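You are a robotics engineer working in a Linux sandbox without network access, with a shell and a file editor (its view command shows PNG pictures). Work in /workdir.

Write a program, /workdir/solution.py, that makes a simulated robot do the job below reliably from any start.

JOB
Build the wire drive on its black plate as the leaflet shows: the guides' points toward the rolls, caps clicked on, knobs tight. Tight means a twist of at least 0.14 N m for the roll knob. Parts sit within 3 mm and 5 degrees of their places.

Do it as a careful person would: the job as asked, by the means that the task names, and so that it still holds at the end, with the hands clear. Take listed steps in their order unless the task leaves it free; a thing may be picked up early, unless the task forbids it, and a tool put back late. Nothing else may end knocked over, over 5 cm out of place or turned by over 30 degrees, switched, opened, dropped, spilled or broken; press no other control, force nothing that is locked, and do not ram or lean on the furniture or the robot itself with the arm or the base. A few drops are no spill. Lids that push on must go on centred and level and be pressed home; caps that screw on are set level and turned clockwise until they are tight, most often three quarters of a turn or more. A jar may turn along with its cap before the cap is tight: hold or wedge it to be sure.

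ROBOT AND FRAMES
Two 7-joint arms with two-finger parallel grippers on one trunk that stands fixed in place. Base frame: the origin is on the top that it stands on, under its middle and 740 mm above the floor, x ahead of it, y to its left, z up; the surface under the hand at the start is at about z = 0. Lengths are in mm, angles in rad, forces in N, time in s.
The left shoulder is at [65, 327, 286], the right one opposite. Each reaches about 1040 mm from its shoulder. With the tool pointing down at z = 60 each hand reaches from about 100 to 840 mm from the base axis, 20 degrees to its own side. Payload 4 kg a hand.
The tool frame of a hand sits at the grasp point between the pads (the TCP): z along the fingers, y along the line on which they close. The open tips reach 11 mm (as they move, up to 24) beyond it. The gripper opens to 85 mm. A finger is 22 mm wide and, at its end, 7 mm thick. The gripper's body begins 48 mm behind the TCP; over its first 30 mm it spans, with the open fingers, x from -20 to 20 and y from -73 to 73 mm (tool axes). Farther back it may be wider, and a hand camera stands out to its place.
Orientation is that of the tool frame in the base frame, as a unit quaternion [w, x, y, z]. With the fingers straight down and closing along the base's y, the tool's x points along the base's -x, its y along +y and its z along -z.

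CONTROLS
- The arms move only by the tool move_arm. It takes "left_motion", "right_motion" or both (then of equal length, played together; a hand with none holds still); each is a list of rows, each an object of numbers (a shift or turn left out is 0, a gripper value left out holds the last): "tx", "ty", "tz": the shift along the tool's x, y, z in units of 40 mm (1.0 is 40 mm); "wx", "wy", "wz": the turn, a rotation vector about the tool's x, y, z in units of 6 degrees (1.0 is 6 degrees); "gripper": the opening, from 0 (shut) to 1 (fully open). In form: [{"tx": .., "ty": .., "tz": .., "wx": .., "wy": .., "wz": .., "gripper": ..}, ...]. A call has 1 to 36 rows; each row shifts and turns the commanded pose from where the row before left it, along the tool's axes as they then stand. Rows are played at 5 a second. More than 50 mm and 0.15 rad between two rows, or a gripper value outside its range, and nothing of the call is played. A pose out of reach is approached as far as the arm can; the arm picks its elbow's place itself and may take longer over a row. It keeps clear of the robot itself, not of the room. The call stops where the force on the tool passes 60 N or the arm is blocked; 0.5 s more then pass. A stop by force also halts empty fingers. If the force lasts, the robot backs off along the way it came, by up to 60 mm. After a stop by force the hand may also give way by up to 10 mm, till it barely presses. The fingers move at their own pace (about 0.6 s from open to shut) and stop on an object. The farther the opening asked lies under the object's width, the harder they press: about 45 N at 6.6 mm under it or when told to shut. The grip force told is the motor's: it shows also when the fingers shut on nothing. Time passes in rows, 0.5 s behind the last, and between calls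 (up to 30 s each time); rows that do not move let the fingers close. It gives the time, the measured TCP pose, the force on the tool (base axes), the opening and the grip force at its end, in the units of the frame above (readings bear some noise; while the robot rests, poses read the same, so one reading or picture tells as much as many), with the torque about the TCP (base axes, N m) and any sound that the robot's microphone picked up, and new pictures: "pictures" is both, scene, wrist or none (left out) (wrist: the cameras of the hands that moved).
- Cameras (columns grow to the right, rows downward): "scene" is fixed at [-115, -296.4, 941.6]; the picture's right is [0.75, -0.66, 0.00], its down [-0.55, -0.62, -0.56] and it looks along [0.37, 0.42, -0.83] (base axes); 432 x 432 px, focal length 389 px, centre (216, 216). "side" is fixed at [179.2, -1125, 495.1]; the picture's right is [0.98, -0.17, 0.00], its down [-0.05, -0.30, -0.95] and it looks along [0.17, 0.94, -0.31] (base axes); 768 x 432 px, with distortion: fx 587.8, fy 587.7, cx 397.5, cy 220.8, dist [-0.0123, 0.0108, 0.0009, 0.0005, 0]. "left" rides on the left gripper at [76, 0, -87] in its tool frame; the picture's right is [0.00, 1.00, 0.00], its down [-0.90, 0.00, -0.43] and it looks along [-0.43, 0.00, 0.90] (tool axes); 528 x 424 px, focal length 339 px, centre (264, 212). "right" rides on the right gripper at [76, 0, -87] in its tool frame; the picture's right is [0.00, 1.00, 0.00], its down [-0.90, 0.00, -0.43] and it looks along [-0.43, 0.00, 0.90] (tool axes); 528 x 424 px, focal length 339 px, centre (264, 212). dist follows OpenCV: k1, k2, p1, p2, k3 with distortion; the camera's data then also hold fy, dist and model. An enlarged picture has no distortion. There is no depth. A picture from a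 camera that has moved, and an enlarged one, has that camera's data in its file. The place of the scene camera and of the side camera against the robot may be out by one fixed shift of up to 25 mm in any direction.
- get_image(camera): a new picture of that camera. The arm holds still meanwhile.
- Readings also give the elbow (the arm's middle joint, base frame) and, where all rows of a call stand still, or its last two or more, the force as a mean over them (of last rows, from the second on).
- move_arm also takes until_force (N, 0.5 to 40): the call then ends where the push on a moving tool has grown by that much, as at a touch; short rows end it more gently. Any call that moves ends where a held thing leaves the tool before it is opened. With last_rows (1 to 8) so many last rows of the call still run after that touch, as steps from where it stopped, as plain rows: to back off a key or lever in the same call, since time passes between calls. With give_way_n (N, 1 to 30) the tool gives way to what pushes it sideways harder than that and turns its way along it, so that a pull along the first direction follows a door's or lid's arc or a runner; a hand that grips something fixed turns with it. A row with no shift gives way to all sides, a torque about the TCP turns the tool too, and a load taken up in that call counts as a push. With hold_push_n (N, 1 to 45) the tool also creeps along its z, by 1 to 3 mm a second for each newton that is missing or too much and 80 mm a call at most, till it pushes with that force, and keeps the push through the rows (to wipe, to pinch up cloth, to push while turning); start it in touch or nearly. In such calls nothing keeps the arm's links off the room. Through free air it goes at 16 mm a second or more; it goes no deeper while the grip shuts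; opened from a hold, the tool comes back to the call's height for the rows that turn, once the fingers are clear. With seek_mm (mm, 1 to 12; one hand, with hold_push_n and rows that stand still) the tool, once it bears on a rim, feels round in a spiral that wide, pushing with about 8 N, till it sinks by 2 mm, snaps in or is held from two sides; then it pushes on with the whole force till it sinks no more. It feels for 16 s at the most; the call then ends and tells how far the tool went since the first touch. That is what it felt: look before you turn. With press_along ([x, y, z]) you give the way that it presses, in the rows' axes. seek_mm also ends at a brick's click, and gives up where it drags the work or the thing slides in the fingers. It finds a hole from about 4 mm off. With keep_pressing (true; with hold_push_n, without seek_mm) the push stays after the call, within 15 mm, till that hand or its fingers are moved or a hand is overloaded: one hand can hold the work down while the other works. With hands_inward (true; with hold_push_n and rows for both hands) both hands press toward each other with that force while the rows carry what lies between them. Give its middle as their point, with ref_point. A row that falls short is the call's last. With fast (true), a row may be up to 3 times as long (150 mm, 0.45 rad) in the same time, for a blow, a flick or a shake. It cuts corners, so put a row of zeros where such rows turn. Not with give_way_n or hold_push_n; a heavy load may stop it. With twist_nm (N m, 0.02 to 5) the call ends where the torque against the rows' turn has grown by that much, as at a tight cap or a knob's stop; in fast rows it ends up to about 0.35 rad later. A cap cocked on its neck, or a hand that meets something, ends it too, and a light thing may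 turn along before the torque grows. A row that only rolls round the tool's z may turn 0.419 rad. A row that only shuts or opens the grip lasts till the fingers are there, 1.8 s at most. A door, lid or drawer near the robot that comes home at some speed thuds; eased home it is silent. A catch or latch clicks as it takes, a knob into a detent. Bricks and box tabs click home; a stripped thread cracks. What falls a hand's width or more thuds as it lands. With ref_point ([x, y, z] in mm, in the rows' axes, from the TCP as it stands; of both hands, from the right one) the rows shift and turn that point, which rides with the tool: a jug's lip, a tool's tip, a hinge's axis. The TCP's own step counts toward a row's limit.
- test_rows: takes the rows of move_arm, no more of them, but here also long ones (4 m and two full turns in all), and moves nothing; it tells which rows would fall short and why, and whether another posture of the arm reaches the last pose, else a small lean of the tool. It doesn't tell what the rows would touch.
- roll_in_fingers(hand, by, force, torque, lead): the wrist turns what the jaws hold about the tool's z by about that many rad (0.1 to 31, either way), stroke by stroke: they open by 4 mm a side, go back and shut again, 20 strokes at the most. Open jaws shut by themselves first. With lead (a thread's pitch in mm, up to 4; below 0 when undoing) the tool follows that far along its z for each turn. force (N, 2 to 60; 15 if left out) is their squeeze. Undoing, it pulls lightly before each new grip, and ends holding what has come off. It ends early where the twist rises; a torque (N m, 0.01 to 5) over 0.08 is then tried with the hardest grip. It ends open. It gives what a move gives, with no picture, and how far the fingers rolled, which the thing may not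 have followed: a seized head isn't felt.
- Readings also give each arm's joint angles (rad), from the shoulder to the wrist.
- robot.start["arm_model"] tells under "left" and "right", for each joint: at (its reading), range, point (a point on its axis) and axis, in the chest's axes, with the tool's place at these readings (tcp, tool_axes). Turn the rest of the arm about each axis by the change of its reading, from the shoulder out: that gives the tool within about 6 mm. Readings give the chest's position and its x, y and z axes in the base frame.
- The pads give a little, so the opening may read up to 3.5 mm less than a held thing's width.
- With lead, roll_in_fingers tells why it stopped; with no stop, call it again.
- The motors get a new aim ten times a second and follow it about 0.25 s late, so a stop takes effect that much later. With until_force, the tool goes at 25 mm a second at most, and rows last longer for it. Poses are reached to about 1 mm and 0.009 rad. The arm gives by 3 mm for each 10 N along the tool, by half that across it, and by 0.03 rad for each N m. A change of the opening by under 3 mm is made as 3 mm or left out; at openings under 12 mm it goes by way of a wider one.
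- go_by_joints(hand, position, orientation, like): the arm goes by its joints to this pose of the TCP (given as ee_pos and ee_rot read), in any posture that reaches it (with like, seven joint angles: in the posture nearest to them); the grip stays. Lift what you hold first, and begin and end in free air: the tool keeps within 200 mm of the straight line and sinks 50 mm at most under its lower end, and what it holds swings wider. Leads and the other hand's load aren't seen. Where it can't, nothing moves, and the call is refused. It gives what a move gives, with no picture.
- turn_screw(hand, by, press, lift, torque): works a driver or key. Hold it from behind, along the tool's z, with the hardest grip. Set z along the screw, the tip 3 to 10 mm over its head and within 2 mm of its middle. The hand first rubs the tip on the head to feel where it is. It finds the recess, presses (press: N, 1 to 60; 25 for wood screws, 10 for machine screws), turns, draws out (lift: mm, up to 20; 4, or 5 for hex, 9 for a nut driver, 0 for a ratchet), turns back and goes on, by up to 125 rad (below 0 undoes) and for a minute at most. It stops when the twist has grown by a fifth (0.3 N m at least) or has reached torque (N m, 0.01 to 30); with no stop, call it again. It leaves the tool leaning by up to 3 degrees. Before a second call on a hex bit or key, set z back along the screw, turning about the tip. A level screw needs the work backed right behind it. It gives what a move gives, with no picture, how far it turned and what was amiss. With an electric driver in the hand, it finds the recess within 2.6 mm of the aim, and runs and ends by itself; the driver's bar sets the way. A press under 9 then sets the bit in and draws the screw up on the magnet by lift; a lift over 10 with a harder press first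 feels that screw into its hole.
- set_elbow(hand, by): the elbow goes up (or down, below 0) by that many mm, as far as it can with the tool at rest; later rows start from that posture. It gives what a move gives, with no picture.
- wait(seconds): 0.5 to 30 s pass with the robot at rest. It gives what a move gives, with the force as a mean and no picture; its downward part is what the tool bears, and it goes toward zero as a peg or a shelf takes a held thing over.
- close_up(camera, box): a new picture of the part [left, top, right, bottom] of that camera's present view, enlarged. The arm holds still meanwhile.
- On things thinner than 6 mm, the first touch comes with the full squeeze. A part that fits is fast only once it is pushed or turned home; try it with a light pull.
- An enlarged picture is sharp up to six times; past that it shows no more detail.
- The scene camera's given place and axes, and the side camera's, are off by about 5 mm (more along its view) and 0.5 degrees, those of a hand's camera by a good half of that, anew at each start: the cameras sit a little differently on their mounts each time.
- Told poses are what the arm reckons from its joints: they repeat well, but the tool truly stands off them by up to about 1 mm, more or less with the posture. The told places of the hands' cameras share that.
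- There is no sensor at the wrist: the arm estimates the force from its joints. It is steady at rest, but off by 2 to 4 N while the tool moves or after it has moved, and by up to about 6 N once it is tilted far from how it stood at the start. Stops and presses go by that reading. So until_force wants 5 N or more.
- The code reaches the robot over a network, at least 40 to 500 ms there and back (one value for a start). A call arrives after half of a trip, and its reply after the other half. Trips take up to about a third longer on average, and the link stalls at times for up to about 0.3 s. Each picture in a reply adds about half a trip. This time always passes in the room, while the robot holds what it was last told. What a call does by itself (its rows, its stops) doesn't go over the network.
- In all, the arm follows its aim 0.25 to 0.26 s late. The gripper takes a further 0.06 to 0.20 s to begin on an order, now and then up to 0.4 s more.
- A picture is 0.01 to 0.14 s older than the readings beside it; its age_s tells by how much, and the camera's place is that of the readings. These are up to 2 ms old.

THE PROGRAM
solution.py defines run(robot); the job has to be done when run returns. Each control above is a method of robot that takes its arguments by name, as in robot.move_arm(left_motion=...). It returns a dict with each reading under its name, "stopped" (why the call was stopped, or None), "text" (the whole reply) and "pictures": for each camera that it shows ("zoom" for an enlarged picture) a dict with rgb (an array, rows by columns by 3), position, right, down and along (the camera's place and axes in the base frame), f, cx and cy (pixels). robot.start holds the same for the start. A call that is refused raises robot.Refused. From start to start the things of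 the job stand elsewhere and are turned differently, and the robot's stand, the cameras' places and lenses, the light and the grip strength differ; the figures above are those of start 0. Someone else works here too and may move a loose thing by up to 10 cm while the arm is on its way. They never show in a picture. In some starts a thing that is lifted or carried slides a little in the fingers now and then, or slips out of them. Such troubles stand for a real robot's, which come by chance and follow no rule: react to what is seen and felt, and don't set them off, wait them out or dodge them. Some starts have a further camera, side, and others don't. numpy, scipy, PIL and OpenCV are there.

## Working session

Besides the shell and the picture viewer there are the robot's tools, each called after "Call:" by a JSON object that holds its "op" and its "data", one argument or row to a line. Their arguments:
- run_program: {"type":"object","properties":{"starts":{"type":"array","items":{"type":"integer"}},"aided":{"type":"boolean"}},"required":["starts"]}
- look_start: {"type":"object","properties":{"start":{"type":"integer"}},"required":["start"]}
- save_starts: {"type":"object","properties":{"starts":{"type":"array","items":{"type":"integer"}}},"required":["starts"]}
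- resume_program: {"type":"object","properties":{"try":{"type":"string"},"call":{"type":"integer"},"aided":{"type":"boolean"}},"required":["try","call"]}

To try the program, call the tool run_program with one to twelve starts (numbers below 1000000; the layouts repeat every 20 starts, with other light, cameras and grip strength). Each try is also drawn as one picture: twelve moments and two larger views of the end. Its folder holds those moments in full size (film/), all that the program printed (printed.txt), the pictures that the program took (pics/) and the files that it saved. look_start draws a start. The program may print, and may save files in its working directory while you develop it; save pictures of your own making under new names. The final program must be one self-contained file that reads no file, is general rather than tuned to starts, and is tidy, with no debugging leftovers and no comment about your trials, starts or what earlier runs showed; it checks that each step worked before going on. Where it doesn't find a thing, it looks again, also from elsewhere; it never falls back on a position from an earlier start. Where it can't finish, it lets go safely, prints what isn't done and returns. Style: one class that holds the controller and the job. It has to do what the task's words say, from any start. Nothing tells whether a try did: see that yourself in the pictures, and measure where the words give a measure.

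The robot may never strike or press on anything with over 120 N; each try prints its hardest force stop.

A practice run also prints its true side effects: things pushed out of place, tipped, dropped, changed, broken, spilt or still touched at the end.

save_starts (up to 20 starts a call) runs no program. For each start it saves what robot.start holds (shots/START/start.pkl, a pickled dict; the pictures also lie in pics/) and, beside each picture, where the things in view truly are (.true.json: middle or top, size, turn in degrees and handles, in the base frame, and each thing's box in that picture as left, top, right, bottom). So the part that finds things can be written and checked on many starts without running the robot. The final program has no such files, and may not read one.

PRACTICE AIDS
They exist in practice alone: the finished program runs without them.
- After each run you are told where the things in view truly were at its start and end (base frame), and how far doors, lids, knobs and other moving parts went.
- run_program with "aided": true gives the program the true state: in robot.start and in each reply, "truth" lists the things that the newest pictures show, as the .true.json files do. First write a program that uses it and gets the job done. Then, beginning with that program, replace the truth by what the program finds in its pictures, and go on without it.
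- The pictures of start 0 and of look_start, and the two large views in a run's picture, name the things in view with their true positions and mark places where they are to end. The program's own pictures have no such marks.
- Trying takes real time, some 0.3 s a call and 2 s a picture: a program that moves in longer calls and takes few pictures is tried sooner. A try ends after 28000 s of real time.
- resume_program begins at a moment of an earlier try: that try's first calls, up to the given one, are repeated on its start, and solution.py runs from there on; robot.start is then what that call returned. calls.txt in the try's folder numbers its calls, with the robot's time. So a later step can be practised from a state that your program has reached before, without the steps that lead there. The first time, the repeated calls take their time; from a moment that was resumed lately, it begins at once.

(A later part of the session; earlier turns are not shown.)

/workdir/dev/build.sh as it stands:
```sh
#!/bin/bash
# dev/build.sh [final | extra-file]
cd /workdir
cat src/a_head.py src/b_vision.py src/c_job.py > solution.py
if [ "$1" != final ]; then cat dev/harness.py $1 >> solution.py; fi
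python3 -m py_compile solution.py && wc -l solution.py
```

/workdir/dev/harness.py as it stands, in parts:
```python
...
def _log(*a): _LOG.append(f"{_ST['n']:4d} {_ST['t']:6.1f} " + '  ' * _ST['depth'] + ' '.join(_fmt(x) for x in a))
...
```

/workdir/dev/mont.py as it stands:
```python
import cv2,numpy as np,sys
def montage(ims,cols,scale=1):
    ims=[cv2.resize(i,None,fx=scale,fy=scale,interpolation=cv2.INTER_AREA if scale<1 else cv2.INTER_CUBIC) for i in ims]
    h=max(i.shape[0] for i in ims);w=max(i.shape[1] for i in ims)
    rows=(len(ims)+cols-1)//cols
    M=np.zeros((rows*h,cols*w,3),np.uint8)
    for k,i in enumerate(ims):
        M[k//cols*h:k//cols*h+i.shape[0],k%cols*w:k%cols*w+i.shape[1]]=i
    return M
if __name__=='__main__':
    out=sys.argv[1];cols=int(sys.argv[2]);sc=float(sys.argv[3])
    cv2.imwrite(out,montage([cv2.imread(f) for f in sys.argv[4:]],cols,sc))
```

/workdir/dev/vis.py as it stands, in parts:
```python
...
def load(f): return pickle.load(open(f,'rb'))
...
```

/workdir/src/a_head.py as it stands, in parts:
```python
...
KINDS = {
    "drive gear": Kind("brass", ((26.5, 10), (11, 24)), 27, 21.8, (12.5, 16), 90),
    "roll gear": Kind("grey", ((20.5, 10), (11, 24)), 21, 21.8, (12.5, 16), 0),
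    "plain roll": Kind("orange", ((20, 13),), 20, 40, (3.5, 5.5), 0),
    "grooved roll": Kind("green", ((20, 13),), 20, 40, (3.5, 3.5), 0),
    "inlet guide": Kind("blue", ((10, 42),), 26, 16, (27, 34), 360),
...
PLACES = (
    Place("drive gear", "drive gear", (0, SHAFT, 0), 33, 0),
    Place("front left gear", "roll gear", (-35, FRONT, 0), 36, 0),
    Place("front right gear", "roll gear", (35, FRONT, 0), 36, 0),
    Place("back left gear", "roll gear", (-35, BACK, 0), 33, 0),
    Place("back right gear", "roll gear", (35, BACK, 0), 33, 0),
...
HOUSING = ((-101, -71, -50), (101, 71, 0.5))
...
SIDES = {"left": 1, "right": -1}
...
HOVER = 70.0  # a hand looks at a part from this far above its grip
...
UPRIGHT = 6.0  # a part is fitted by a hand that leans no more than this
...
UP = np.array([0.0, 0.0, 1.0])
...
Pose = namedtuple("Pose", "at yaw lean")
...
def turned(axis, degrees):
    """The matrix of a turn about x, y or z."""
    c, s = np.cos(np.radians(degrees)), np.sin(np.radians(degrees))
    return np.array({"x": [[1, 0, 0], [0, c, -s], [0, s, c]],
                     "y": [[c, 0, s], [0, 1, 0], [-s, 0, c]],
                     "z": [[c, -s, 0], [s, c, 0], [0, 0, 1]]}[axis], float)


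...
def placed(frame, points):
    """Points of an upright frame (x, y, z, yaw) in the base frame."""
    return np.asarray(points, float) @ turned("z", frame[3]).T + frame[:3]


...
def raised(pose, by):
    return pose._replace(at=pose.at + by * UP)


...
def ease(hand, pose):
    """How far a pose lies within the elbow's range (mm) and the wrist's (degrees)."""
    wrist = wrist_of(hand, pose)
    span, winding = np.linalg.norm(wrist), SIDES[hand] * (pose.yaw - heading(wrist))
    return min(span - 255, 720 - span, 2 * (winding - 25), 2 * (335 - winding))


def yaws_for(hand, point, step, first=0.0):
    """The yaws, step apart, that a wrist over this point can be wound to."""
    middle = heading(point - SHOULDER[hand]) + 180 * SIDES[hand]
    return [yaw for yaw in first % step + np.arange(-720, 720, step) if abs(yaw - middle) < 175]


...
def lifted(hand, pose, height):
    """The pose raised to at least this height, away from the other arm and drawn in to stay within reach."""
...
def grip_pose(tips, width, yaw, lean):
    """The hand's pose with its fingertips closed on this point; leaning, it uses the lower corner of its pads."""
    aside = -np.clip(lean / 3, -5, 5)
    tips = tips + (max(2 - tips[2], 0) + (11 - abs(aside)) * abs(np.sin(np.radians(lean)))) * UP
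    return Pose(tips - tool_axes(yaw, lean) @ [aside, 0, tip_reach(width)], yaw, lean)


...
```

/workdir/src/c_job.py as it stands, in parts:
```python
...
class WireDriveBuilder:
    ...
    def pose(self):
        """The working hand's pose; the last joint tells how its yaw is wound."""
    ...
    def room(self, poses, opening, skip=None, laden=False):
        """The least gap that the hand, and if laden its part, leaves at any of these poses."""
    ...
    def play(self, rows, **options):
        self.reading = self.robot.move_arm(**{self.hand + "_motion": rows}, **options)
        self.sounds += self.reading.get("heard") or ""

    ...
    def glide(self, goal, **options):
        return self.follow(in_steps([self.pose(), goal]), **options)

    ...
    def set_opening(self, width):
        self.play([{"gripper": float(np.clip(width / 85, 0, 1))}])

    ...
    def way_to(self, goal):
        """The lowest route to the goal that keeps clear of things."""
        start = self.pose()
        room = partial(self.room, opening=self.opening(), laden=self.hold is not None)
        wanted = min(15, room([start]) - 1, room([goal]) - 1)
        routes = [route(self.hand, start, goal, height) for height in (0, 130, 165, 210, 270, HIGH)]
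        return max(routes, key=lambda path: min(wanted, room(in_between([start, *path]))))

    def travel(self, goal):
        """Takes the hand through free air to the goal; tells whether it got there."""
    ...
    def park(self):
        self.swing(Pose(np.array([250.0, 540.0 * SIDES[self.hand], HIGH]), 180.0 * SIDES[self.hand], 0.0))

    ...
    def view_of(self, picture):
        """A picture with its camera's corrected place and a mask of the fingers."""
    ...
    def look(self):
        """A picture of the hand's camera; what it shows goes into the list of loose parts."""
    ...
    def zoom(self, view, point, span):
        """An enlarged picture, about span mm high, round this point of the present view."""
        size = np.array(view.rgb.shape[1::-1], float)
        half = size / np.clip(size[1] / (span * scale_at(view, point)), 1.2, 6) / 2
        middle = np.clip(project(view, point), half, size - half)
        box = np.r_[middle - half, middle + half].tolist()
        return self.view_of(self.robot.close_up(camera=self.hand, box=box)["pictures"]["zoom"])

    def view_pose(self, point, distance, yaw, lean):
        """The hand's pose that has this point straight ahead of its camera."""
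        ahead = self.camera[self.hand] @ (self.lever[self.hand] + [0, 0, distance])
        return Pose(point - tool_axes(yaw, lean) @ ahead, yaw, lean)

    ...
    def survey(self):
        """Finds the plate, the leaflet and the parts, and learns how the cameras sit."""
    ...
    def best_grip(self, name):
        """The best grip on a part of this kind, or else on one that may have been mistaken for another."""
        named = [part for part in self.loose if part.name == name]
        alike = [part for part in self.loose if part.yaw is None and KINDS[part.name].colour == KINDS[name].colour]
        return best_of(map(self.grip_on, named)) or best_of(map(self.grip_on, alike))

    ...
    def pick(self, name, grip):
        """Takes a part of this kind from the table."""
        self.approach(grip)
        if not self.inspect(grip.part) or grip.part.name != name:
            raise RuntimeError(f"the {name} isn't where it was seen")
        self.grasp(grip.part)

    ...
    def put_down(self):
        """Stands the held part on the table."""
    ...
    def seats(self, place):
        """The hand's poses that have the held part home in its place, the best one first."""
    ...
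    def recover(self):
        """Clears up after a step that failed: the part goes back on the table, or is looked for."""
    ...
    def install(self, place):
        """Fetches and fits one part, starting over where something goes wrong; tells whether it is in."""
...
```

```bash
cd /workdir && cat dev/x_topple.py; cat dev/replay.py; ls dev data; ls runs | sed 's/_start.*//' | uniq -c | tail -14
```

```text
def _topple(b):
    b.survey()
    rng = np.random.default_rng(int(b.plate[0] * 100))
    for k, name in enumerate(GUIDES):
        try:
            mode = rng.choice(['A', 'B', 'drop'])
            grip = b.best_grip(name) or b.search(name)
            b.approach(grip)
            if not b.inspect(grip.part): continue
            part = grip.part
            b.barred = [Grip(0, part, b.hand, grip_pose(part.spot + 27 * UP, 16, yaw, lean), 0, 0) for lean in LEANS
                        for yaw in yaws_for(b.hand, part.spot, 180, part.yaw + (0 if mode == 'A' else 90))] if mode != 'drop' else []
            if b.grip_on(part, [b.hand]) is None: b.barred = []
            b.grasp(part); b.barred = []
            tilt = rng.choice([-1, 1]) * (rng.uniform(15, 45) if mode == 'drop' else 36)
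            b.hold = b.hold._replace(lean=b.hold.lean + tilt)
            spot, pose = b.free_spot()
            _log('SABOTAGE', name, mode, tilt, spot)
            b.carry(raised(pose, 90))
            if mode != 'drop':
                b.glide(raised(pose, 25)); b.glide(raised(pose, -3), until_force=6)
            b.release(); b.glide(raised(pose, 100))
            b.loose.append(new_part('cap', spot, 50))
            b.look_round()
        except RuntimeError as e:
            _log('sabotage failed', e); b.recover()
    b.loose = [p for p in b.loose if p.name not in GUIDES and p.error != 50]
    for hand, side in SIDES.items():
        b.use(hand)
        for x, y, yaw in SCANS[0]: b.scan(x, side * y, side * yaw)
    for place in PLACES[9:12]:
        print(place.name, b.install(place))
    b.park()
_MAIN = '_topple(b)'
"""python -i / exec: replay(run_dir) runs the present source against recorded replies"""
import sys,pickle,json,time,glob,os; sys.path.insert(0,'/workdir/dev')
import cv2, numpy as np
class End(BaseException): pass
class Refused(Exception): pass
def unpack(rep):
    rep=dict(rep); rep['pictures']={k:{**p,'rgb':cv2.imdecode(p['rgb'],1)} for k,p in rep['pictures'].items()}; return rep
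class Fake:
    Refused=Refused
    def __init__(s,rec,upto): s.rec=rec; s.i=0; s.upto=upto; s.start=unpack(rec[0][2])
    def __getattr__(s,name):
        def call(**kw):
            s.i+=1
            if s.i>=len(s.rec) or s.i>s.upto: raise End('end')
            n,k,rep=s.rec[s.i]
            if n!=name or set(k)!=set(kw): raise End(f'diverged at {s.i}: {n} {list(k)} vs {name} {list(kw)}')
            if isinstance(rep,str): raise Refused(rep)
            return unpack(rep)
        return call
def replay(d,upto=1e9,own=True):
    d=d if os.path.isdir(str(d)) else glob.glob(f'/workdir/runs/{int(d):03d}_*')[0]
    src=open(d+'/solution.py').read() if own else ''.join(open('/workdir/'+f).read() for f in('src/a_head.py','src/b_vision.py','src/c_job.py','dev/harness.py'))
    G={'_REPLAY':True,'__name__':'sol'}; exec(compile(src,'sol','exec'),G); G['_pack']=lambda r:None
    try: G['run'](Fake(pickle.load(open(d+'/rec.pkl','rb')),upto))
    except End as e: print('replay:',e)
    return G
def views_of(run,upto=1e9):
    """replays and gives every view that went into take_stock, with the builder's state then"""
    d=run if os.path.isdir(str(run)) else glob.glob(f'/workdir/runs/{int(run):03d}_*')[0]
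    G={'_REPLAY':True,'__name__':'sol'}; exec(compile(open(d+'/solution.py').read(),'sol','exec'),G); G['_pack']=lambda r:None
    out=[]; C=G['WireDriveBuilder']; f=C.take_stock
    def g(self,view):
        f(self,view); out.append(dict(n=G['_ST']['n'],view={k:v for k,v in vars(view).items() if k not in('colours','hidden')},plate=self.plate.copy(),leaflet=self.leaflet.copy(),built=len(self.built),held=self.hold is not None,hand=self.hand,cal=bool(self.mount[self.hand].any())))
    C.take_stock=g
    import io,contextlib
    with contextlib.redirect_stdout(io.StringIO()):
        try: G['run'](Fake(pickle.load(open(d+'/rec.pkl','rb')),upto))
        except End: pass
    return out,G
def fits_of(d,upto=1e9):
    import io,contextlib
    d=d if os.path.isdir(str(d)) else '/workdir/runs/'+d
    with contextlib.redirect_stdout(io.StringIO()): G=replay(d,upto)
    out=[]
    for f in G['_FITS']:
        f=dict(f); f['views']=[{k:v for k,v in vars(x).items() if k not in('colours','hidden')} for x in f['views']]; out.append(f)
    return out
if __name__=='__main__':
    for d in sys.argv[1:]: pickle.dump([f for f in fits_of(d)],open(f'/workdir/data/fits_{d}.pkl','wb'))
data:
confirms.pkl
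f29.pkl
fits_012.pkl
fits_013_start1.pkl
fits_013_start2.pkl
fits_013_start3.pkl
fits_013_start4.pkl
fits_015_start10.pkl
fits_015_start11.pkl
fits_015_start12.pkl
fits_015_start13.pkl
fits_015_start14.pkl
fits_015_start15.pkl
fits_015_start16.pkl
fits_015_start5.pkl
fits_015_start6.pkl
fits_015_start7.pkl
fits_015_start8.pkl
fits_015_start9.pkl
fits_018_start17.pkl
fits_018_start18.pkl
fits_018_start20.pkl
fits_018_start21.pkl
fits_018_start22.pkl
fits_018_start23.pkl
fits_018_start24.pkl
fits_018_start26.pkl
fits_018_start29.pkl
fits_018_start34.pkl
fits_018_start35.pkl
fits_018_start39.pkl
fits_019_start20.pkl
fits_019_start29.pkl
fits_019_start38.pkl
fits_019_start45.pkl
fits_019_start47.pkl
fits_019_start48.pkl
fits_019_start49.pkl
fits_019_start50.pkl
fits_019_start51.pkl
fits_019_start52.pkl
fits_019_start53.pkl
fits_019_start56.pkl
retakes.pkl
views_011.pkl
views_013_4.pkl
views_015_10.pkl
views_015_11.pkl
views_015_12.pkl
views_015_13.pkl
views_015_14.pkl
views_015_15.pkl
views_015_16.pkl
views_015_5.pkl
views_015_6.pkl
views_015_7.pkl
views_015_8.pkl
views_015_9.pkl
views_020_0.pkl
views_020_1.pkl
views_020_2.pkl
views_020_3.pkl

dev:
base.py
build.sh
cover.py
det.py
fitplate0.py
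fitplate0b.py
fitplate1.py
geo.py
harness.py
m1.png
m2.png
mont.py
overlay.py
p0.npz
p1.npz
p1_0.npz
p1_1.npz
p1_2.npz
p1_3.npz
pushes.py
replay.py
show.py
show2.py
slips.py
src_before_018
src_before_020
src_before_025
t1.py
t2.py
t3.py
vis.py
x_paths.py
x_topple.py
      1 012
      4 013
      1 014
     12 015
      6 016
      4 017
     12 018
     12 019
      4 020
      6 021
      2 022
      2 023
     12 024
     12 025
```

```bash
cd /workdir && cat > dev/x_drop.py <<'E'
def _drop(b):
    b.survey()
    rng = np.random.default_rng(int(b.plate[0] * 100 + b.robot.start['right_ee_pos'][0] * 10))
    first = int(rng.choice([0, 2, 4, 5, 7, 9, 12, 13, 14]))
    for place in PLACES[:first]: b.install(place)
    rest = list(PLACES[first:])
    chosen = rest[:2] + [rest[i] for i in sorted(rng.permutation(np.arange(2, len(rest)))[:3])]
    for place in chosen:
        try:
            grip = b.best_grip(place.kind)
            if grip is None: continue
            b.pick(place.kind, grip)
            if abs(b.hold.lean) > UPRIGHT:
                b.put_down(); b.pick(place.kind, b.best_grip(place.kind))
            path = b.way_to(raised(b.seats(place)[0], 58 - place.foot[2]))
            out = [(abs((p.at - b.plate[:3]) @ turned('z', b.plate[3])) - HOUSING[1])[:2].max() for p in path]
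            over = [k for k, o in enumerate(out) if o < 15]
            k = over[min(int(rng.exponential(1.2)), len(over) - 1)]
            rows = b.rows(path) + [{'tz': 0}] * 2
            rows[k]['gripper'] = (b.hold.width + 10) / 85
            b.play(rows); b.hold = None
            b.glide(lifted(b.hand, b.pose(), 200))
            yaws = sorted(yaws_for(b.hand, b.plate[:3], 180, b.plate[3] + 90), key=lambda y: -ease(b.hand, b.view_pose(b.plate[:3], 280, y, 25)))
            b.travel(b.view_pose(b.plate[:3], 280, yaws[0], 25)); b.set_opening(85); b.look()
            _log('DROPPED', place.kind, out[k])
        except RuntimeError as e:
            _log('sabotage failed', e); b.recover()
    b.park()
_MAIN = '_drop(b)'
E
dev/build.sh dev/x_drop.py; python3 - <<'E'
import pickle
R=pickle.load(open('/workdir/runs/023_start7/rec.pkl','rb'))
print([t for t in R[517][2].get('truth',[]) if 'cap' in str(t)][:3])
E
```

```text
1519 solution.py
[{'name': 'axle cap', 'centre': [314.0, 5.0, 82.0], 'size': [27.0, 27.0, 15.0], 'yaw': -107.0, 'tilt': 0, 'foot_top_z': [74.0, 89.0]}, {'name': 'axle cap', 'centre': [314.0, 75.0, 82.0], 'size': [27.0, 27.0, 15.0], 'yaw': 53.0, 'tilt': 0, 'foot_top_z': [74.0, 89.0]}]
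```

Call:
{"op": "run_program", "data": {
  "starts": [0,1,2,3,4,5,6,8],
  "aided": true
}}

```text
start 0: the program ran to its end; ended at 670 s after 334 calls; force stops 0; side effects: none; picture: runs/026_start0/film.png
truly, at the start (base frame, mm): drive gear middle [203.0, 44.0, 12.0], turned 70.0 degrees; roll gear middle [382.0, 409.0, 12.0], turned -43.0 degrees; grooved feed roll middle [422.0, -119.0, 7.0], turned 32.0 degrees; roll gear middle [280.0, 545.0, 12.0], turned 132.0 degrees; grooved feed roll middle [114.0, -76.0, 7.0], turned -138.0 degrees; roll gear middle [153.0, 138.0, 12.0], turned 49.0 degrees; plain feed roll middle [552.0, -204.0, 7.0], turned 137.0 degrees; roll gear middle [456.0, 219.0, 12.0], turned 84.0 degrees; plain feed roll middle [139.0, -216.0, 7.0], turned 78.0 degrees; inlet wire guide middle [276.0, 319.0, 21.0], turned 89.0 degrees; middle wire guide middle [555.0, 386.0, 21.0], turned 71.0 degrees; outlet wire guide middle [229.0, 142.0, 21.0], turned -172.0 degrees; roll knob middle [290.0, -129.0, 14.0], turned -48.0 degrees; roll knob middle [410.0, -314.0, 14.0], turned 60.0 degrees; axle cap middle [353.0, -86.0, 8.0], turned -173.0 degrees; axle cap middle [189.0, -41.0, 8.0], turned -24.0 degrees
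truly, at the end (base frame, mm): drive gear middle [342.0, 90.0, 62.0], turned 90.0 degrees; roll gear middle [373.0, 55.0, 62.0], turned -13.0 degrees; grooved feed roll middle [374.0, 125.0, 67.0], turned 32.0 degrees; roll gear middle [414.0, 125.0, 62.0], turned 177.0 degrees; grooved feed roll middle [373.0, 56.0, 67.0], turned -64.0 degrees; roll gear middle [374.0, 125.0, 62.0], turned 94.0 degrees; plain feed roll middle [414.0, 124.0, 67.0], turned -174.0 degrees; roll gear middle [415.0, 55.0, 62.0], turned 70.0 degrees; plain feed roll middle [415.0, 55.0, 67.0], turned 124.0 degrees; inlet wire guide middle [238.0, 254.0, 8.0], turned 132.0 degrees; middle wire guide middle [467.0, 176.0, 6.0], turned -168.0 degrees; outlet wire guide middle [229.0, 142.0, 21.0], turned -172.0 degrees; roll knob middle [290.0, -129.0, 14.0], turned -48.0 degrees; roll knob middle [410.0, -314.0, 14.0], turned 60.0 degrees; axle cap middle [402.0, 12.0, 67.0], turned -170.0 degrees; axle cap middle [339.0, 41.0, 58.0], turned -6.0 degrees
Starting over with the left plain roll: the fingers missed the plain roll.
calls 334 t 669.8 cpu 20 troubles [' the fingers missed the plain roll']

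start 1: the program ran to its end; ended at 766 s after 408 calls; force stops 0; side effects: none; picture: runs/026_start1/film.png
truly, at the start (base frame, mm): drive gear middle [375.0, 172.0, 12.0], turned -26.0 degrees; roll gear middle [156.0, 290.0, 12.0], turned 38.0 degrees; grooved feed roll middle [198.0, -281.0, 7.0], turned -40.0 degrees; roll gear middle [577.0, 263.0, 12.0], turned -74.0 degrees; grooved feed roll middle [460.0, -233.0, 7.0], turned -88.0 degrees; roll gear middle [468.0, 144.0, 12.0], turned -50.0 degrees; plain feed roll middle [510.0, -411.0, 7.0], turned -88.0 degrees; roll gear middle [165.0, -40.0, 12.0], turned -22.0 degrees; plain feed roll middle [394.0, -241.0, 7.0], turned -178.0 degrees; inlet wire guide middle [220.0, 402.0, 21.0], turned 166.0 degrees; middle wire guide middle [376.0, 397.0, 21.0], turned 77.0 degrees; outlet wire guide middle [267.0, 315.0, 21.0], turned 142.0 degrees; roll knob middle [264.0, 112.0, 14.0], turned 26.0 degrees; roll knob middle [461.0, 71.0, 14.0], turned 100.0 degrees; axle cap middle [303.0, -244.0, 8.0], turned -55.0 degrees; axle cap middle [301.0, -189.0, 8.0], turned -151.0 degrees
truly, at the end (base frame, mm): drive gear middle [342.0, -10.0, 62.0], turned -1.0 degrees; roll gear middle [415.0, -45.0, 62.0], turned 37.0 degrees; grooved feed roll middle [374.0, -45.0, 67.0], turned 35.0 degrees; roll gear middle [415.0, 25.0, 62.0], turned -114.0 degrees; grooved feed roll middle [373.0, 26.0, 67.0], turned -76.0 degrees; roll gear middle [374.0, -45.0, 62.0], turned -81.0 degrees; plain feed roll middle [415.0, -45.0, 67.0], turned -89.0 degrees; roll gear middle [373.0, 25.0, 62.0], turned 7.0 degrees; plain feed roll middle [415.0, 25.0, 67.0], turned -177.0 degrees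; inlet wire guide middle [394.0, 67.0, 73.0], turned -90.0 degrees; middle wire guide middle [394.0, -10.0, 71.0], turned 90.0 degrees; outlet wire guide middle [394.0, -83.0, 71.0], turned 90.0 degrees; roll knob middle [240.0, 93.0, 14.0], turned 154.0 degrees; roll knob middle [461.0, 71.0, 14.0], turned 100.0 degrees; axle cap middle [338.0, -129.0, 8.0], turned 56.0 degrees; axle cap middle [394.0, -80.0, 100.0], turned -129.0 degrees
calls 408 t 765.5 cpu 26 troubles [" the knob isn't where it was seen"]

start 2: the program ran to its end; ended at 377 s after 213 calls; force stops 0; side effects: none; picture: runs/026_start2/film.png
truly, at the start (base frame, mm): drive gear middle [502.0, 17.0, 12.0], turned -125.0 degrees; roll gear middle [166.0, -52.0, 12.0], turned 129.0 degrees; grooved feed roll middle [284.0, -251.0, 7.0], turned -17.0 degrees; roll gear middle [360.0, 258.0, 12.0], turned 102.0 degrees; grooved feed roll middle [204.0, -322.0, 7.0], turned 21.0 degrees; roll gear middle [330.0, 162.0, 12.0], turned -95.0 degrees; plain feed roll middle [514.0, -134.0, 7.0], turned -179.0 degrees; roll gear middle [510.0, 110.0, 12.0], turned 133.0 degrees; plain feed roll middle [515.0, -389.0, 7.0], turned -53.0 degrees; inlet wire guide middle [562.0, 312.0, 21.0], turned -78.0 degrees; middle wire guide middle [430.0, 93.0, 21.0], turned -171.0 degrees; outlet wire guide middle [282.0, -13.0, 21.0], turned -154.0 degrees; roll knob middle [253.0, -74.0, 14.0], turned -142.0 degrees; roll knob middle [268.0, -318.0, 14.0], turned 89.0 degrees; axle cap middle [220.0, -174.0, 8.0], turned -23.0 degrees; axle cap middle [249.0, -388.0, 8.0], turned 108.0 degrees
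truly, at the end (base frame, mm): 
calls 213 t 376.6 cpu 15 troubles []

start 3: the program ran to its end; ended at 750 s after 404 calls; force stops 0; side effects: none; picture: runs/026_start3/film.png
truly, at the start (base frame, mm): drive gear middle [282.0, 385.0, 12.0], turned -28.0 degrees; roll gear middle [127.0, 84.0, 12.0], turned -65.0 degrees; grooved feed roll middle [187.0, -85.0, 7.0], turned 138.0 degrees; roll gear middle [282.0, 293.0, 12.0], turned 175.0 degrees; grooved feed roll middle [305.0, -238.0, 7.0], turned -121.0 degrees; roll gear middle [400.0, 398.0, 12.0], turned 40.0 degrees; plain feed roll middle [396.0, -207.0, 7.0], turned 164.0 degrees; roll gear middle [289.0, 528.0, 12.0], turned 120.0 degrees; plain feed roll middle [292.0, -72.0, 7.0], turned -167.0 degrees; inlet wire guide middle [168.0, 235.0, 21.0], turned -52.0 degrees; middle wire guide middle [472.0, 511.0, 21.0], turned 92.0 degrees; outlet wire guide middle [571.0, 435.0, 21.0], turned -35.0 degrees; roll knob middle [545.0, -245.0, 14.0], turned -124.0 degrees; roll knob middle [141.0, -160.0, 14.0], turned 86.0 degrees; axle cap middle [399.0, -43.0, 8.0], turned 24.0 degrees; axle cap middle [302.0, -172.0, 8.0], turned 129.0 degrees
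truly, at the end (base frame, mm): drive gear middle [292.0, 90.0, 62.0], turned 0.0 degrees; roll gear middle [365.0, 125.0, 62.0], turned -65.0 degrees; grooved feed roll middle [323.0, 126.0, 67.0], turned -179.0 degrees; roll gear middle [365.0, 55.0, 62.0], turned 175.0 degrees; grooved feed roll middle [323.0, 55.0, 67.0], turned -1.0 degrees; roll gear middle [323.0, 125.0, 62.0], turned 25.0 degrees; plain feed roll middle [365.0, 55.0, 67.0], turned 179.0 degrees; roll gear middle [323.0, 55.0, 62.0], turned 119.0 degrees; plain feed roll middle [365.0, 125.0, 67.0], turned -168.0 degrees; inlet wire guide middle [344.0, 163.0, 71.0], turned -89.0 degrees; middle wire guide middle [344.0, 90.0, 71.0], turned 90.0 degrees; outlet wire guide middle [344.0, 17.0, 71.0], turned 90.0 degrees; roll knob middle [457.0, 10.0, 13.0], turned 7.0 degrees; roll knob middle [271.0, -32.0, 14.0], turned 128.0 degrees; axle cap middle [364.0, 55.0, 82.0], turned 23.0 degrees; axle cap middle [227.0, 28.0, 8.0], turned 48.0 degrees
calls 404 t 749.8 cpu 24 troubles []

start 4: the program ran to its end; ended at 628 s after 327 calls; force stops 0; side effects: none; picture: runs/026_start4/film.png
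truly, at the start (base frame, mm): drive gear middle [310.0, 277.0, 12.0], turned -169.0 degrees; roll gear middle [257.0, -164.0, 12.0], turned 165.0 degrees; grooved feed roll middle [207.0, -246.0, 7.0], turned -31.0 degrees; roll gear middle [266.0, 109.0, 12.0], turned -73.0 degrees; grooved feed roll middle [409.0, -163.0, 7.0], turned -16.0 degrees; roll gear middle [249.0, 42.0, 12.0], turned 160.0 degrees; plain feed roll middle [514.0, -339.0, 7.0], turned -150.0 degrees; roll gear middle [154.0, 302.0, 12.0], turned 78.0 degrees; plain feed roll middle [392.0, -308.0, 7.0], turned -176.0 degrees; inlet wire guide middle [327.0, 142.0, 21.0], turned 60.0 degrees; middle wire guide middle [392.0, 130.0, 21.0], turned 32.0 degrees; outlet wire guide middle [466.0, 33.0, 21.0], turned 96.0 degrees; roll knob middle [276.0, -241.0, 14.0], turned -45.0 degrees; roll knob middle [494.0, -66.0, 14.0], turned -138.0 degrees; axle cap middle [258.0, -344.0, 8.0], turned -97.0 degrees; axle cap middle [449.0, -249.0, 8.0], turned -158.0 degrees
truly, at the end (base frame, mm): drive gear middle [342.0, -10.0, 62.0], turned 180.0 degrees; roll gear middle [414.0, 26.0, 62.0], turned -165.0 degrees; grooved feed roll middle [207.0, -246.0, 7.0], turned -31.0 degrees; roll gear middle [373.0, -45.0, 62.0], turned -103.0 degrees; grooved feed roll middle [397.0, -131.0, 7.0], turned -41.0 degrees; roll gear middle [373.0, 25.0, 62.0], turned -122.0 degrees; plain feed roll middle [414.0, -45.0, 67.0], turned -153.0 degrees; roll gear middle [414.0, -45.0, 62.0], turned 68.0 degrees; plain feed roll middle [415.0, 26.0, 67.0], turned -176.0 degrees; inlet wire guide middle [327.0, 142.0, 21.0], turned 60.0 degrees; middle wire guide middle [392.0, 130.0, 21.0], turned 32.0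 degrees; outlet wire guide middle [423.0, -7.0, 70.0], turned -176.0 degrees; roll knob middle [276.0, -241.0, 14.0], turned -45.0 degrees; roll knob middle [494.0, -66.0, 14.0], turned -138.0 degrees; axle cap middle [258.0, -344.0, 8.0], turned -97.0 degrees; axle cap middle [399.0, -228.0, 8.0], turned 120.0 degrees
Starting over with the back right gear: the fingers missed the roll gear.
Starting over with the back right gear: the roll gear isn't where it was seen.
Starting over with the back right gear: the roll gear isn't where it was seen.
calls 327 t 628.3 cpu 34 troubles [' the fingers missed the roll gear', " the roll gear isn't where it was seen", " the roll gear isn't where it was seen"]

start 5: the program ran to its end; ended at 727 s after 425 calls; force stops 0; side effects: none; picture: runs/026_start5/film.png
truly, at the start (base frame, mm): drive gear middle [110.0, 174.0, 12.0], turned -155.0 degrees; roll gear middle [357.0, 376.0, 12.0], turned 36.0 degrees; grooved feed roll middle [192.0, -128.0, 7.0], turned 19.0 degrees; roll gear middle [360.0, 293.0, 12.0], turned 94.0 degrees; grooved feed roll middle [455.0, -99.0, 7.0], turned -49.0 degrees; roll gear middle [123.0, -38.0, 12.0], turned -91.0 degrees; plain feed roll middle [186.0, 85.0, 7.0], turned -43.0 degrees; roll gear middle [227.0, 401.0, 12.0], turned -161.0 degrees; plain feed roll middle [460.0, -311.0, 7.0], turned 34.0 degrees; inlet wire guide middle [187.0, 18.0, 21.0], turned 167.0 degrees; middle wire guide middle [572.0, 350.0, 21.0], turned 132.0 degrees; outlet wire guide middle [428.0, 250.0, 21.0], turned 82.0 degrees; roll knob middle [254.0, -272.0, 14.0], turned 94.0 degrees; roll knob middle [432.0, 95.0, 14.0], turned -106.0 degrees; axle cap middle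 [290.0, -175.0, 8.0], turned -57.0 degrees; axle cap middle [434.0, -193.0, 8.0], turned 18.0 degrees
truly, at the end (base frame, mm): drive gear middle [292.0, -10.0, 62.0], turned 179.0 degrees; roll gear middle [323.0, 25.0, 62.0], turned 82.0 degrees; grooved feed roll middle [323.0, -45.0, 67.0], turned 50.0 degrees; roll gear middle [323.0, -45.0, 62.0], turned 64.0 degrees; grooved feed roll middle [323.0, 25.0, 67.0], turned -50.0 degrees; roll gear middle [364.0, 25.0, 62.0], turned -118.0 degrees; plain feed roll middle [364.0, 24.0, 67.0], turned -53.0 degrees; roll gear middle [364.0, -45.0, 62.0], turned 157.0 degrees; plain feed roll middle [364.0, -46.0, 67.0], turned 19.0 degrees; inlet wire guide middle [344.0, 63.0, 71.0], turned -90.0 degrees; middle wire guide middle [344.0, -10.0, 71.0], turned 89.0 degrees; outlet wire guide middle [344.0, -83.0, 71.0], turned 90.0 degrees; roll knob middle [323.0, -45.0, 94.0], turned 121.0 degrees; roll knob middle [413.0, 81.0, 14.0], turned -100.0 degrees; axle cap middle [364.0, 25.0, 82.0], turned -57.0 degrees; axle cap middle [501.0, -347.0, 14.0], turned 94.0 degrees
Starting over with the front left gear: the fingers missed the roll gear.
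calls 425 t 727.0 cpu 28 troubles [' the fingers missed the roll gear']

start 6: the program ran to its end; ended at 679 s after 422 calls; force stops 0; side effects: none; picture: runs/026_start6/film.png
truly, at the start (base frame, mm): drive gear middle [287.0, 296.0, 12.0], turned 134.0 degrees; roll gear middle [142.0, 373.0, 12.0], turned 104.0 degrees; grooved feed roll middle [294.0, -361.0, 7.0], turned -108.0 degrees; roll gear middle [110.0, 58.0, 12.0], turned 19.0 degrees; grooved feed roll middle [182.0, -135.0, 7.0], turned -106.0 degrees; roll gear middle [259.0, 402.0, 12.0], turned 52.0 degrees; plain feed roll middle [136.0, -39.0, 7.0], turned 94.0 degrees; roll gear middle [410.0, 197.0, 12.0], turned -98.0 degrees; plain feed roll middle [223.0, 34.0, 7.0], turned 82.0 degrees; inlet wire guide middle [487.0, 337.0, 21.0], turned 79.0 degrees; middle wire guide middle [319.0, 187.0, 21.0], turned -52.0 degrees; outlet wire guide middle [516.0, 425.0, 21.0], turned -48.0 degrees; roll knob middle [436.0, 137.0, 14.0], turned 50.0 degrees; roll knob middle [363.0, -160.0, 14.0], turned 110.0 degrees; axle cap middle [224.0, -254.0, 8.0], turned -100.0 degrees; axle cap middle [374.0, -239.0, 8.0], turned -97.0 degrees
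truly, at the end (base frame, mm): drive gear middle [292.0, 40.0, 62.0], turned -180.0 degrees; roll gear middle [364.0, 5.0, 62.0], turned 105.0 degrees; grooved feed roll middle [323.0, 5.0, 67.0], turned -49.0 degrees; roll gear middle [323.0, 5.0, 62.0], turned 61.0 degrees; grooved feed roll middle [323.0, 75.0, 67.0], turned -70.0 degrees; roll gear middle [365.0, 75.0, 62.0], turned 104.0 degrees; plain feed roll middle [364.0, 4.0, 67.0], turned 95.0 degrees; roll gear middle [323.0, 75.0, 62.0], turned -88.0 degrees; plain feed roll middle [365.0, 75.0, 67.0], turned 80.0 degrees; inlet wire guide middle [344.0, 113.0, 71.0], turned -90.0 degrees; middle wire guide middle [344.0, 40.0, 71.0], turned 90.0 degrees; outlet wire guide middle [344.0, -37.0, 73.0], turned 90.0 degrees; roll knob middle [411.0, 531.0, 14.0], turned -143.0 degrees; roll knob middle [390.0, -212.0, 13.0], turned -11.0 degrees; axle cap middle [365.0, 75.0, 82.0], turned -58.0 degrees; axle cap middle [308.0, -52.0, 58.0], turned 161.0 degrees
calls 422 t 679.0 cpu 35 troubles []

start 8: the program ran to its end; ended at 751 s after 402 calls; force stops 0; side effects: none; picture: runs/026_start8/film.png
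truly, at the start (base frame, mm): drive gear middle [552.0, 403.0, 12.0], turned 139.0 degrees; roll gear middle [450.0, 232.0, 12.0], turned -105.0 degrees; grooved feed roll middle [261.0, -25.0, 7.0], turned 98.0 degrees; roll gear middle [224.0, 128.0, 12.0], turned -45.0 degrees; grooved feed roll middle [473.0, -294.0, 7.0], turned -89.0 degrees; roll gear middle [322.0, 483.0, 12.0], turned 19.0 degrees; plain feed roll middle [481.0, -182.0, 7.0], turned 75.0 degrees; roll gear middle [624.0, 519.0, 12.0], turned 58.0 degrees; plain feed roll middle [185.0, -87.0, 7.0], turned 81.0 degrees; inlet wire guide middle [325.0, 311.0, 21.0], turned -22.0 degrees; middle wire guide middle [306.0, 252.0, 21.0], turned -100.0 degrees; outlet wire guide middle [160.0, 391.0, 21.0], turned -48.0 degrees; roll knob middle [485.0, 140.0, 14.0], turned -131.0 degrees; roll knob middle [426.0, -357.0, 14.0], turned 151.0 degrees; axle cap middle [346.0, -348.0, 8.0], turned -8.0 degrees; axle cap middle [513.0, 41.0, 8.0], turned 34.0 degrees
truly, at the end (base frame, mm): drive gear middle [342.0, 90.0, 62.0], turned 180.0 degrees; roll gear middle [373.0, 55.0, 62.0], turned -75.0 degrees; grooved feed roll middle [373.0, 125.0, 67.0], turned 114.0 degrees; roll gear middle [414.0, 125.0, 62.0], turned -29.0 degrees; grooved feed roll middle [373.0, 56.0, 67.0], turned -88.0 degrees; roll gear middle [373.0, 125.0, 62.0], turned -26.0 degrees; plain feed roll middle [414.0, 56.0, 67.0], turned 136.0 degrees; roll gear middle [414.0, 55.0, 62.0], turned 14.0 degrees; plain feed roll middle [414.0, 125.0, 67.0], turned 96.0 degrees; inlet wire guide middle [394.0, 163.0, 71.0], turned -90.0 degrees; middle wire guide middle [394.0, 90.0, 71.0], turned -90.0 degrees; outlet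 wire guide middle [394.0, 15.0, 72.0], turned 90.0 degrees; roll knob middle [485.0, 140.0, 14.0], turned -131.0 degrees; roll knob middle [399.0, 34.0, 85.0], turned -73.0 degrees; axle cap middle [399.0, -49.0, 8.0], turned -13.0 degrees; axle cap middle [476.0, 48.0, 8.0], turned 36.0 degrees
calls 402 t 750.4 cpu 24 troubles []
```

```bash
cd /workdir && cat > dev/drops.py <<'E'
import sys,pickle,cv2,re,glob,numpy as np; sys.path.insert(0,'/workdir/dev')
from mont import montage
ims=[]
for d in sorted(glob.glob(f'/workdir/runs/{sys.argv[1]}_*')):
    R=[r for r in pickle.load(open(d+'/rec.pkl','rb')) if not isinstance(r[2],str)]
    L=[l for l in open(d+'/log.txt') if 'DROPPED' in l]
    n=int(L[-1].split()[0]); print(d[-8:],[' '.join(l.split()[3:]) for l in L],n)
    print('   ',[(t['name'],t['centre'],t['tilt']) for t in R[n][2]['truth'] if t.get('tilt',0)>2])
    p=list(R[n][2]['pictures'].values())[0]; ims.append(cv2.imdecode(p['rgb'],1)[...,::-1].copy())
cv2.imwrite('/workdir/dev/m1.png',montage(ims,3,.9))
E
python3 dev/drops.py 026
```

```text
6_start0 ['inlet guide -0.87', 'middle guide -6.78', 'cap -38.14', 'cap -37.56', 'cap -10.76'] 332
    [('inlet wire guide', [238.0, 254.0, 8.0], 90), ('middle wire guide', [467.0, 176.0, 6.0], 90)]
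6_start1 ['cap -32.32', 'cap -40.09', 'cap -2.99', 'knob -11.95'] 399
    [('inlet wire guide', [394.0, 67.0, 73.0], 11), ('roll knob', [240.0, 93.0, 14.0], 180), ('axle cap', [338.0, -129.0, 8.0], 180)]
6_start2 ['roll gear -32.18', 'plain roll 2.74', 'grooved roll -11.44', 'cap -49.37', 'cap -32.38'] 211
    []
6_start3 ['cap -37.16', 'knob 7.26', 'knob 13.50'] 402
    [('roll knob', [457.0, 10.0, 13.0], 94)]
6_start4 ['grooved roll -8.23', 'grooved roll 2.25', 'outlet guide -14.88', 'cap 2.80', 'cap -13.28'] 325
    [('outlet wire guide', [423.0, -7.0, 70.0], 46), ('axle cap', [399.0, -228.0, 8.0], 180)]
6_start5 ['cap -17.24', 'cap -11.79', 'knob 7.39', 'knob -65.98'] 423
    [('axle cap', [501.0, -347.0, 14.0], 90)]
6_start6 ['cap -24.99', 'cap -11.85', 'knob -44.78', 'knob -2.36'] 420
    [('outlet wire guide', [344.0, -37.0, 73.0], 11), ('roll knob', [390.0, -212.0, 13.0], 94), ('axle cap', [308.0, -52.0, 58.0], 180)]
6_start8 ['cap -0.11', 'cap -8.77', 'knob -2.91', 'knob -65.81'] 400
    [('outlet wire guide', [394.0, 15.0, 72.0], 5), ('roll knob', [399.0, 34.0, 85.0], 92)]
```

View /workdir/dev/m1.png

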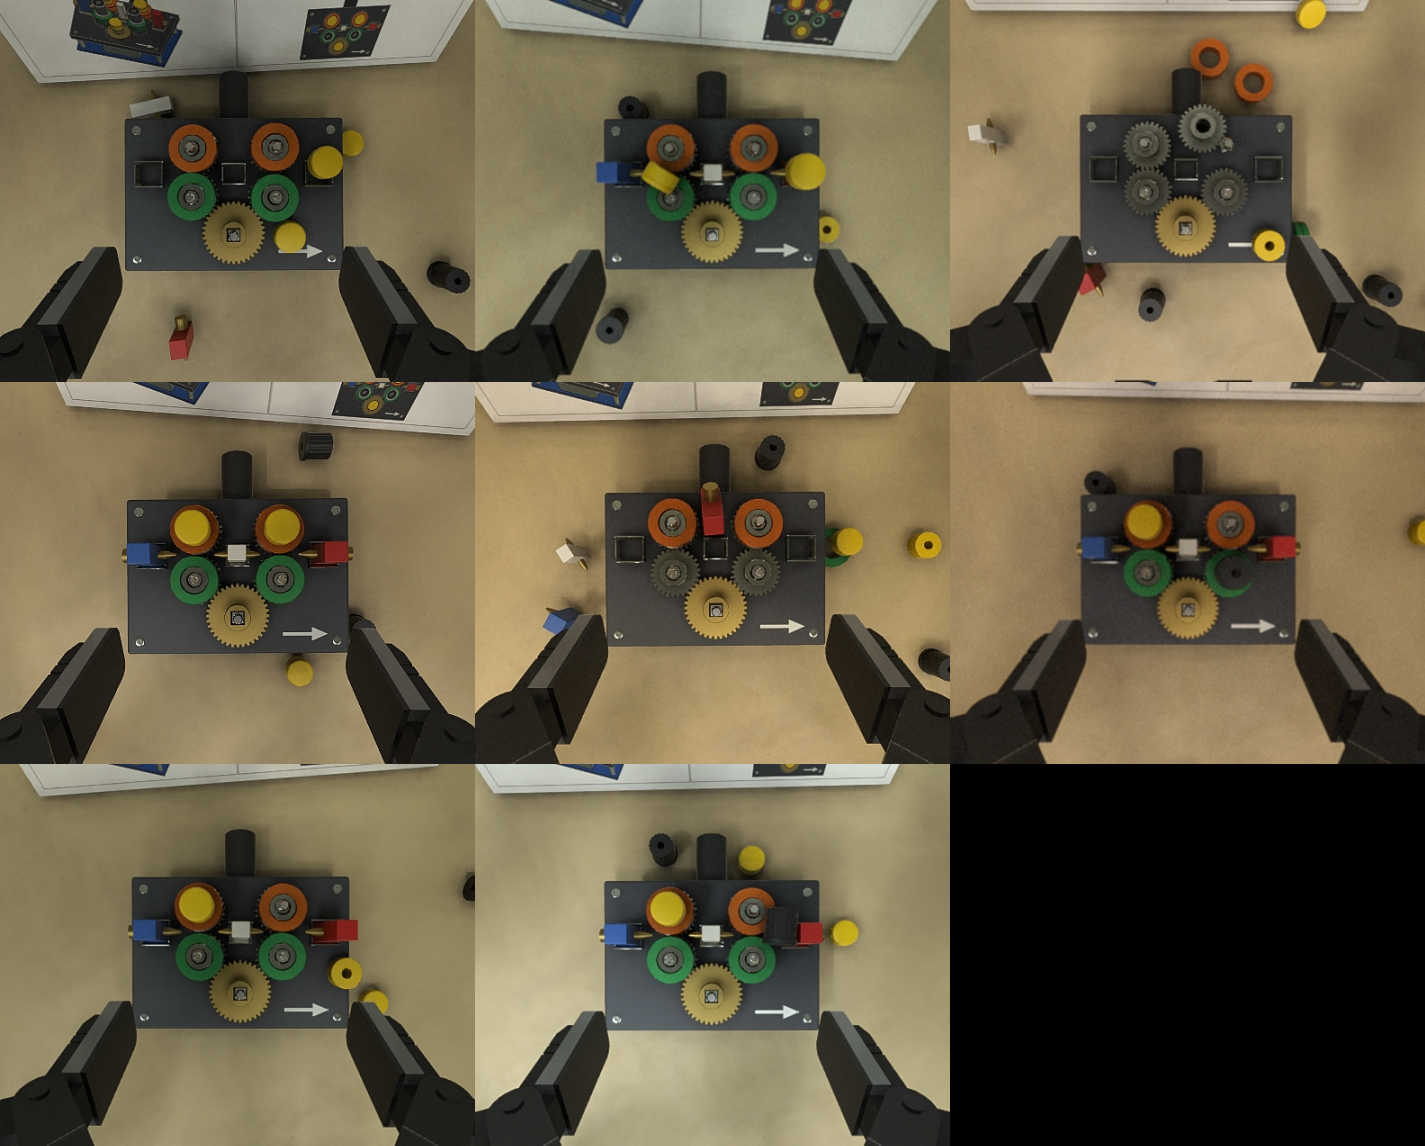

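```bash
cd /workdir && cat > dev/x_drop.py <<'E'
_TRUE = {'drive gear': 'drive gear', 'roll gear': 'roll gear', 'plain roll': 'plain feed roll', 'grooved roll': 'grooved feed roll', 'inlet guide': 'inlet wire guide',
         'middle guide': 'middle wire guide', 'outlet guide': 'outlet wire guide', 'cap': 'axle cap', 'knob': 'roll knob'}
def _keep(v): return {**{k: x for k, x in vars(v).items() if k not in ('colours', 'hidden')}, 'rgb': cv2.imencode('.png', v.rgb)[1]}
def _let_fall(b, place, rng):
    path = b.way_to(raised(b.seats(place)[0], 58 - place.foot[2]))
    out = [(abs((p.at - b.plate[:3]) @ turned('z', b.plate[3])) - HOUSING[1])[:2].max() for p in path]
    over = [k for k, o in enumerate(out) if o < 25]
    k = over[min(int(rng.exponential(1.0)), len(over) - 1)]
    rows = b.rows(path) + [{'tz': 0}] * 2
    rows[k]['gripper'] = (b.hold.width + 10) / 85
    b.play(rows)
    _log('DROPPED', place.kind, out[k])
def _drop(b):
    b.survey(); data = []
    rng = np.random.default_rng(int(b.plate[0] * 100 + b.robot.start['right_ee_pos'][0] * 10) + 1)
    first = int(rng.choice([0, 0, 1, 2, 3, 4, 5, 6, 7, 8, 9, 10]))
    for place in PLACES[:first]: b.install(place)
    rest = list(PLACES[first:])
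    chosen = rest[:3] + [rest[i] for i in sorted(rng.permutation(np.arange(3, len(rest)))[:4])]
    for place in chosen:
        try:
            grip = b.best_grip(place.kind)
            if grip is None: continue
            b.pick(place.kind, grip)
            if abs(b.hold.lean) > UPRIGHT:
                b.put_down(); b.pick(place.kind, b.best_grip(place.kind))
            known = [p.spot for p in b.loose if p.name == place.kind] + [placed(b.plate, p.foot) for p in b.built if p.kind == place.kind] + [d['centre'] for d in data if d['name'] == place.kind and d['centre'] is not None]
            _let_fall(b, place, rng); b.hold = None
            b.glide(lifted(b.hand, b.pose(), 210)); b.set_opening(85)
            views, truth, loose = [], [], list(b.loose)
            for yaw in yaws_for(b.hand, b.plate[:3], 90, b.plate[3] + 45)[::SIDES[b.hand]]:
                pose = Pose(b.plate[:3] + turned('z', yaw) @ [12, 40 if len(views) % 2 else -40, 160], yaw, 0.0)
                if ease(b.hand, pose) > 0 and b.travel(pose):
                    rep = b.robot.get_image(camera=b.hand); truth += rep['truth']
                    v = b.view_of(rep['pictures'][b.hand]); views.append(_keep(v))
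            new = [t for t in truth if t['name'] == _TRUE[place.kind] and all(np.linalg.norm((t['centre'] - s)[:2]) > 6 for s in known)]
            d = dict(name=place.kind, views=views, plate=b.plate, leaflet=b.leaflet, built=[p.name for p in b.built], centre=np.array(new[0]['centre']) if new else None, tilt=new[0]['tilt'] if new else None, closes=[], loose=[(p.name, p.spot) for p in loose])
            data.append(d); print(place.kind, d['centre'], d['tilt'])
            if new:
                b.set_opening(KINDS[place.kind].width + 10)
                poses = [raised(grip_pose(d['centre'] - 3 * UP, 30, yaw, 0), HOVER) for yaw in yaws_for(b.hand, d['centre'], 100, rng.uniform(0, 100))]
                for pose in [p for p in poses if ease(b.hand, p) > 0 and b.room([p], 50) > 5][:2]:
                    if b.travel(pose):
                        v = b.view_of(b.robot.get_image(camera=b.hand)['pictures'][b.hand])
                        d['closes'].append(_keep(b.zoom(v, d['centre'] + rng.normal(0, 3, 3), 2 * KINDS[place.kind].reach + 34)))
                b.glide(lifted(b.hand, b.pose(), 200))
        except RuntimeError as e:
            _log('sabotage failed', e); b.recover()
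    _pk.dump(data, open('drops.pkl', 'wb'))
    b.park()
_MAIN = '_drop(b)'
E
dev/build.sh dev/x_drop.py
```

```text
1541 solution.py
```

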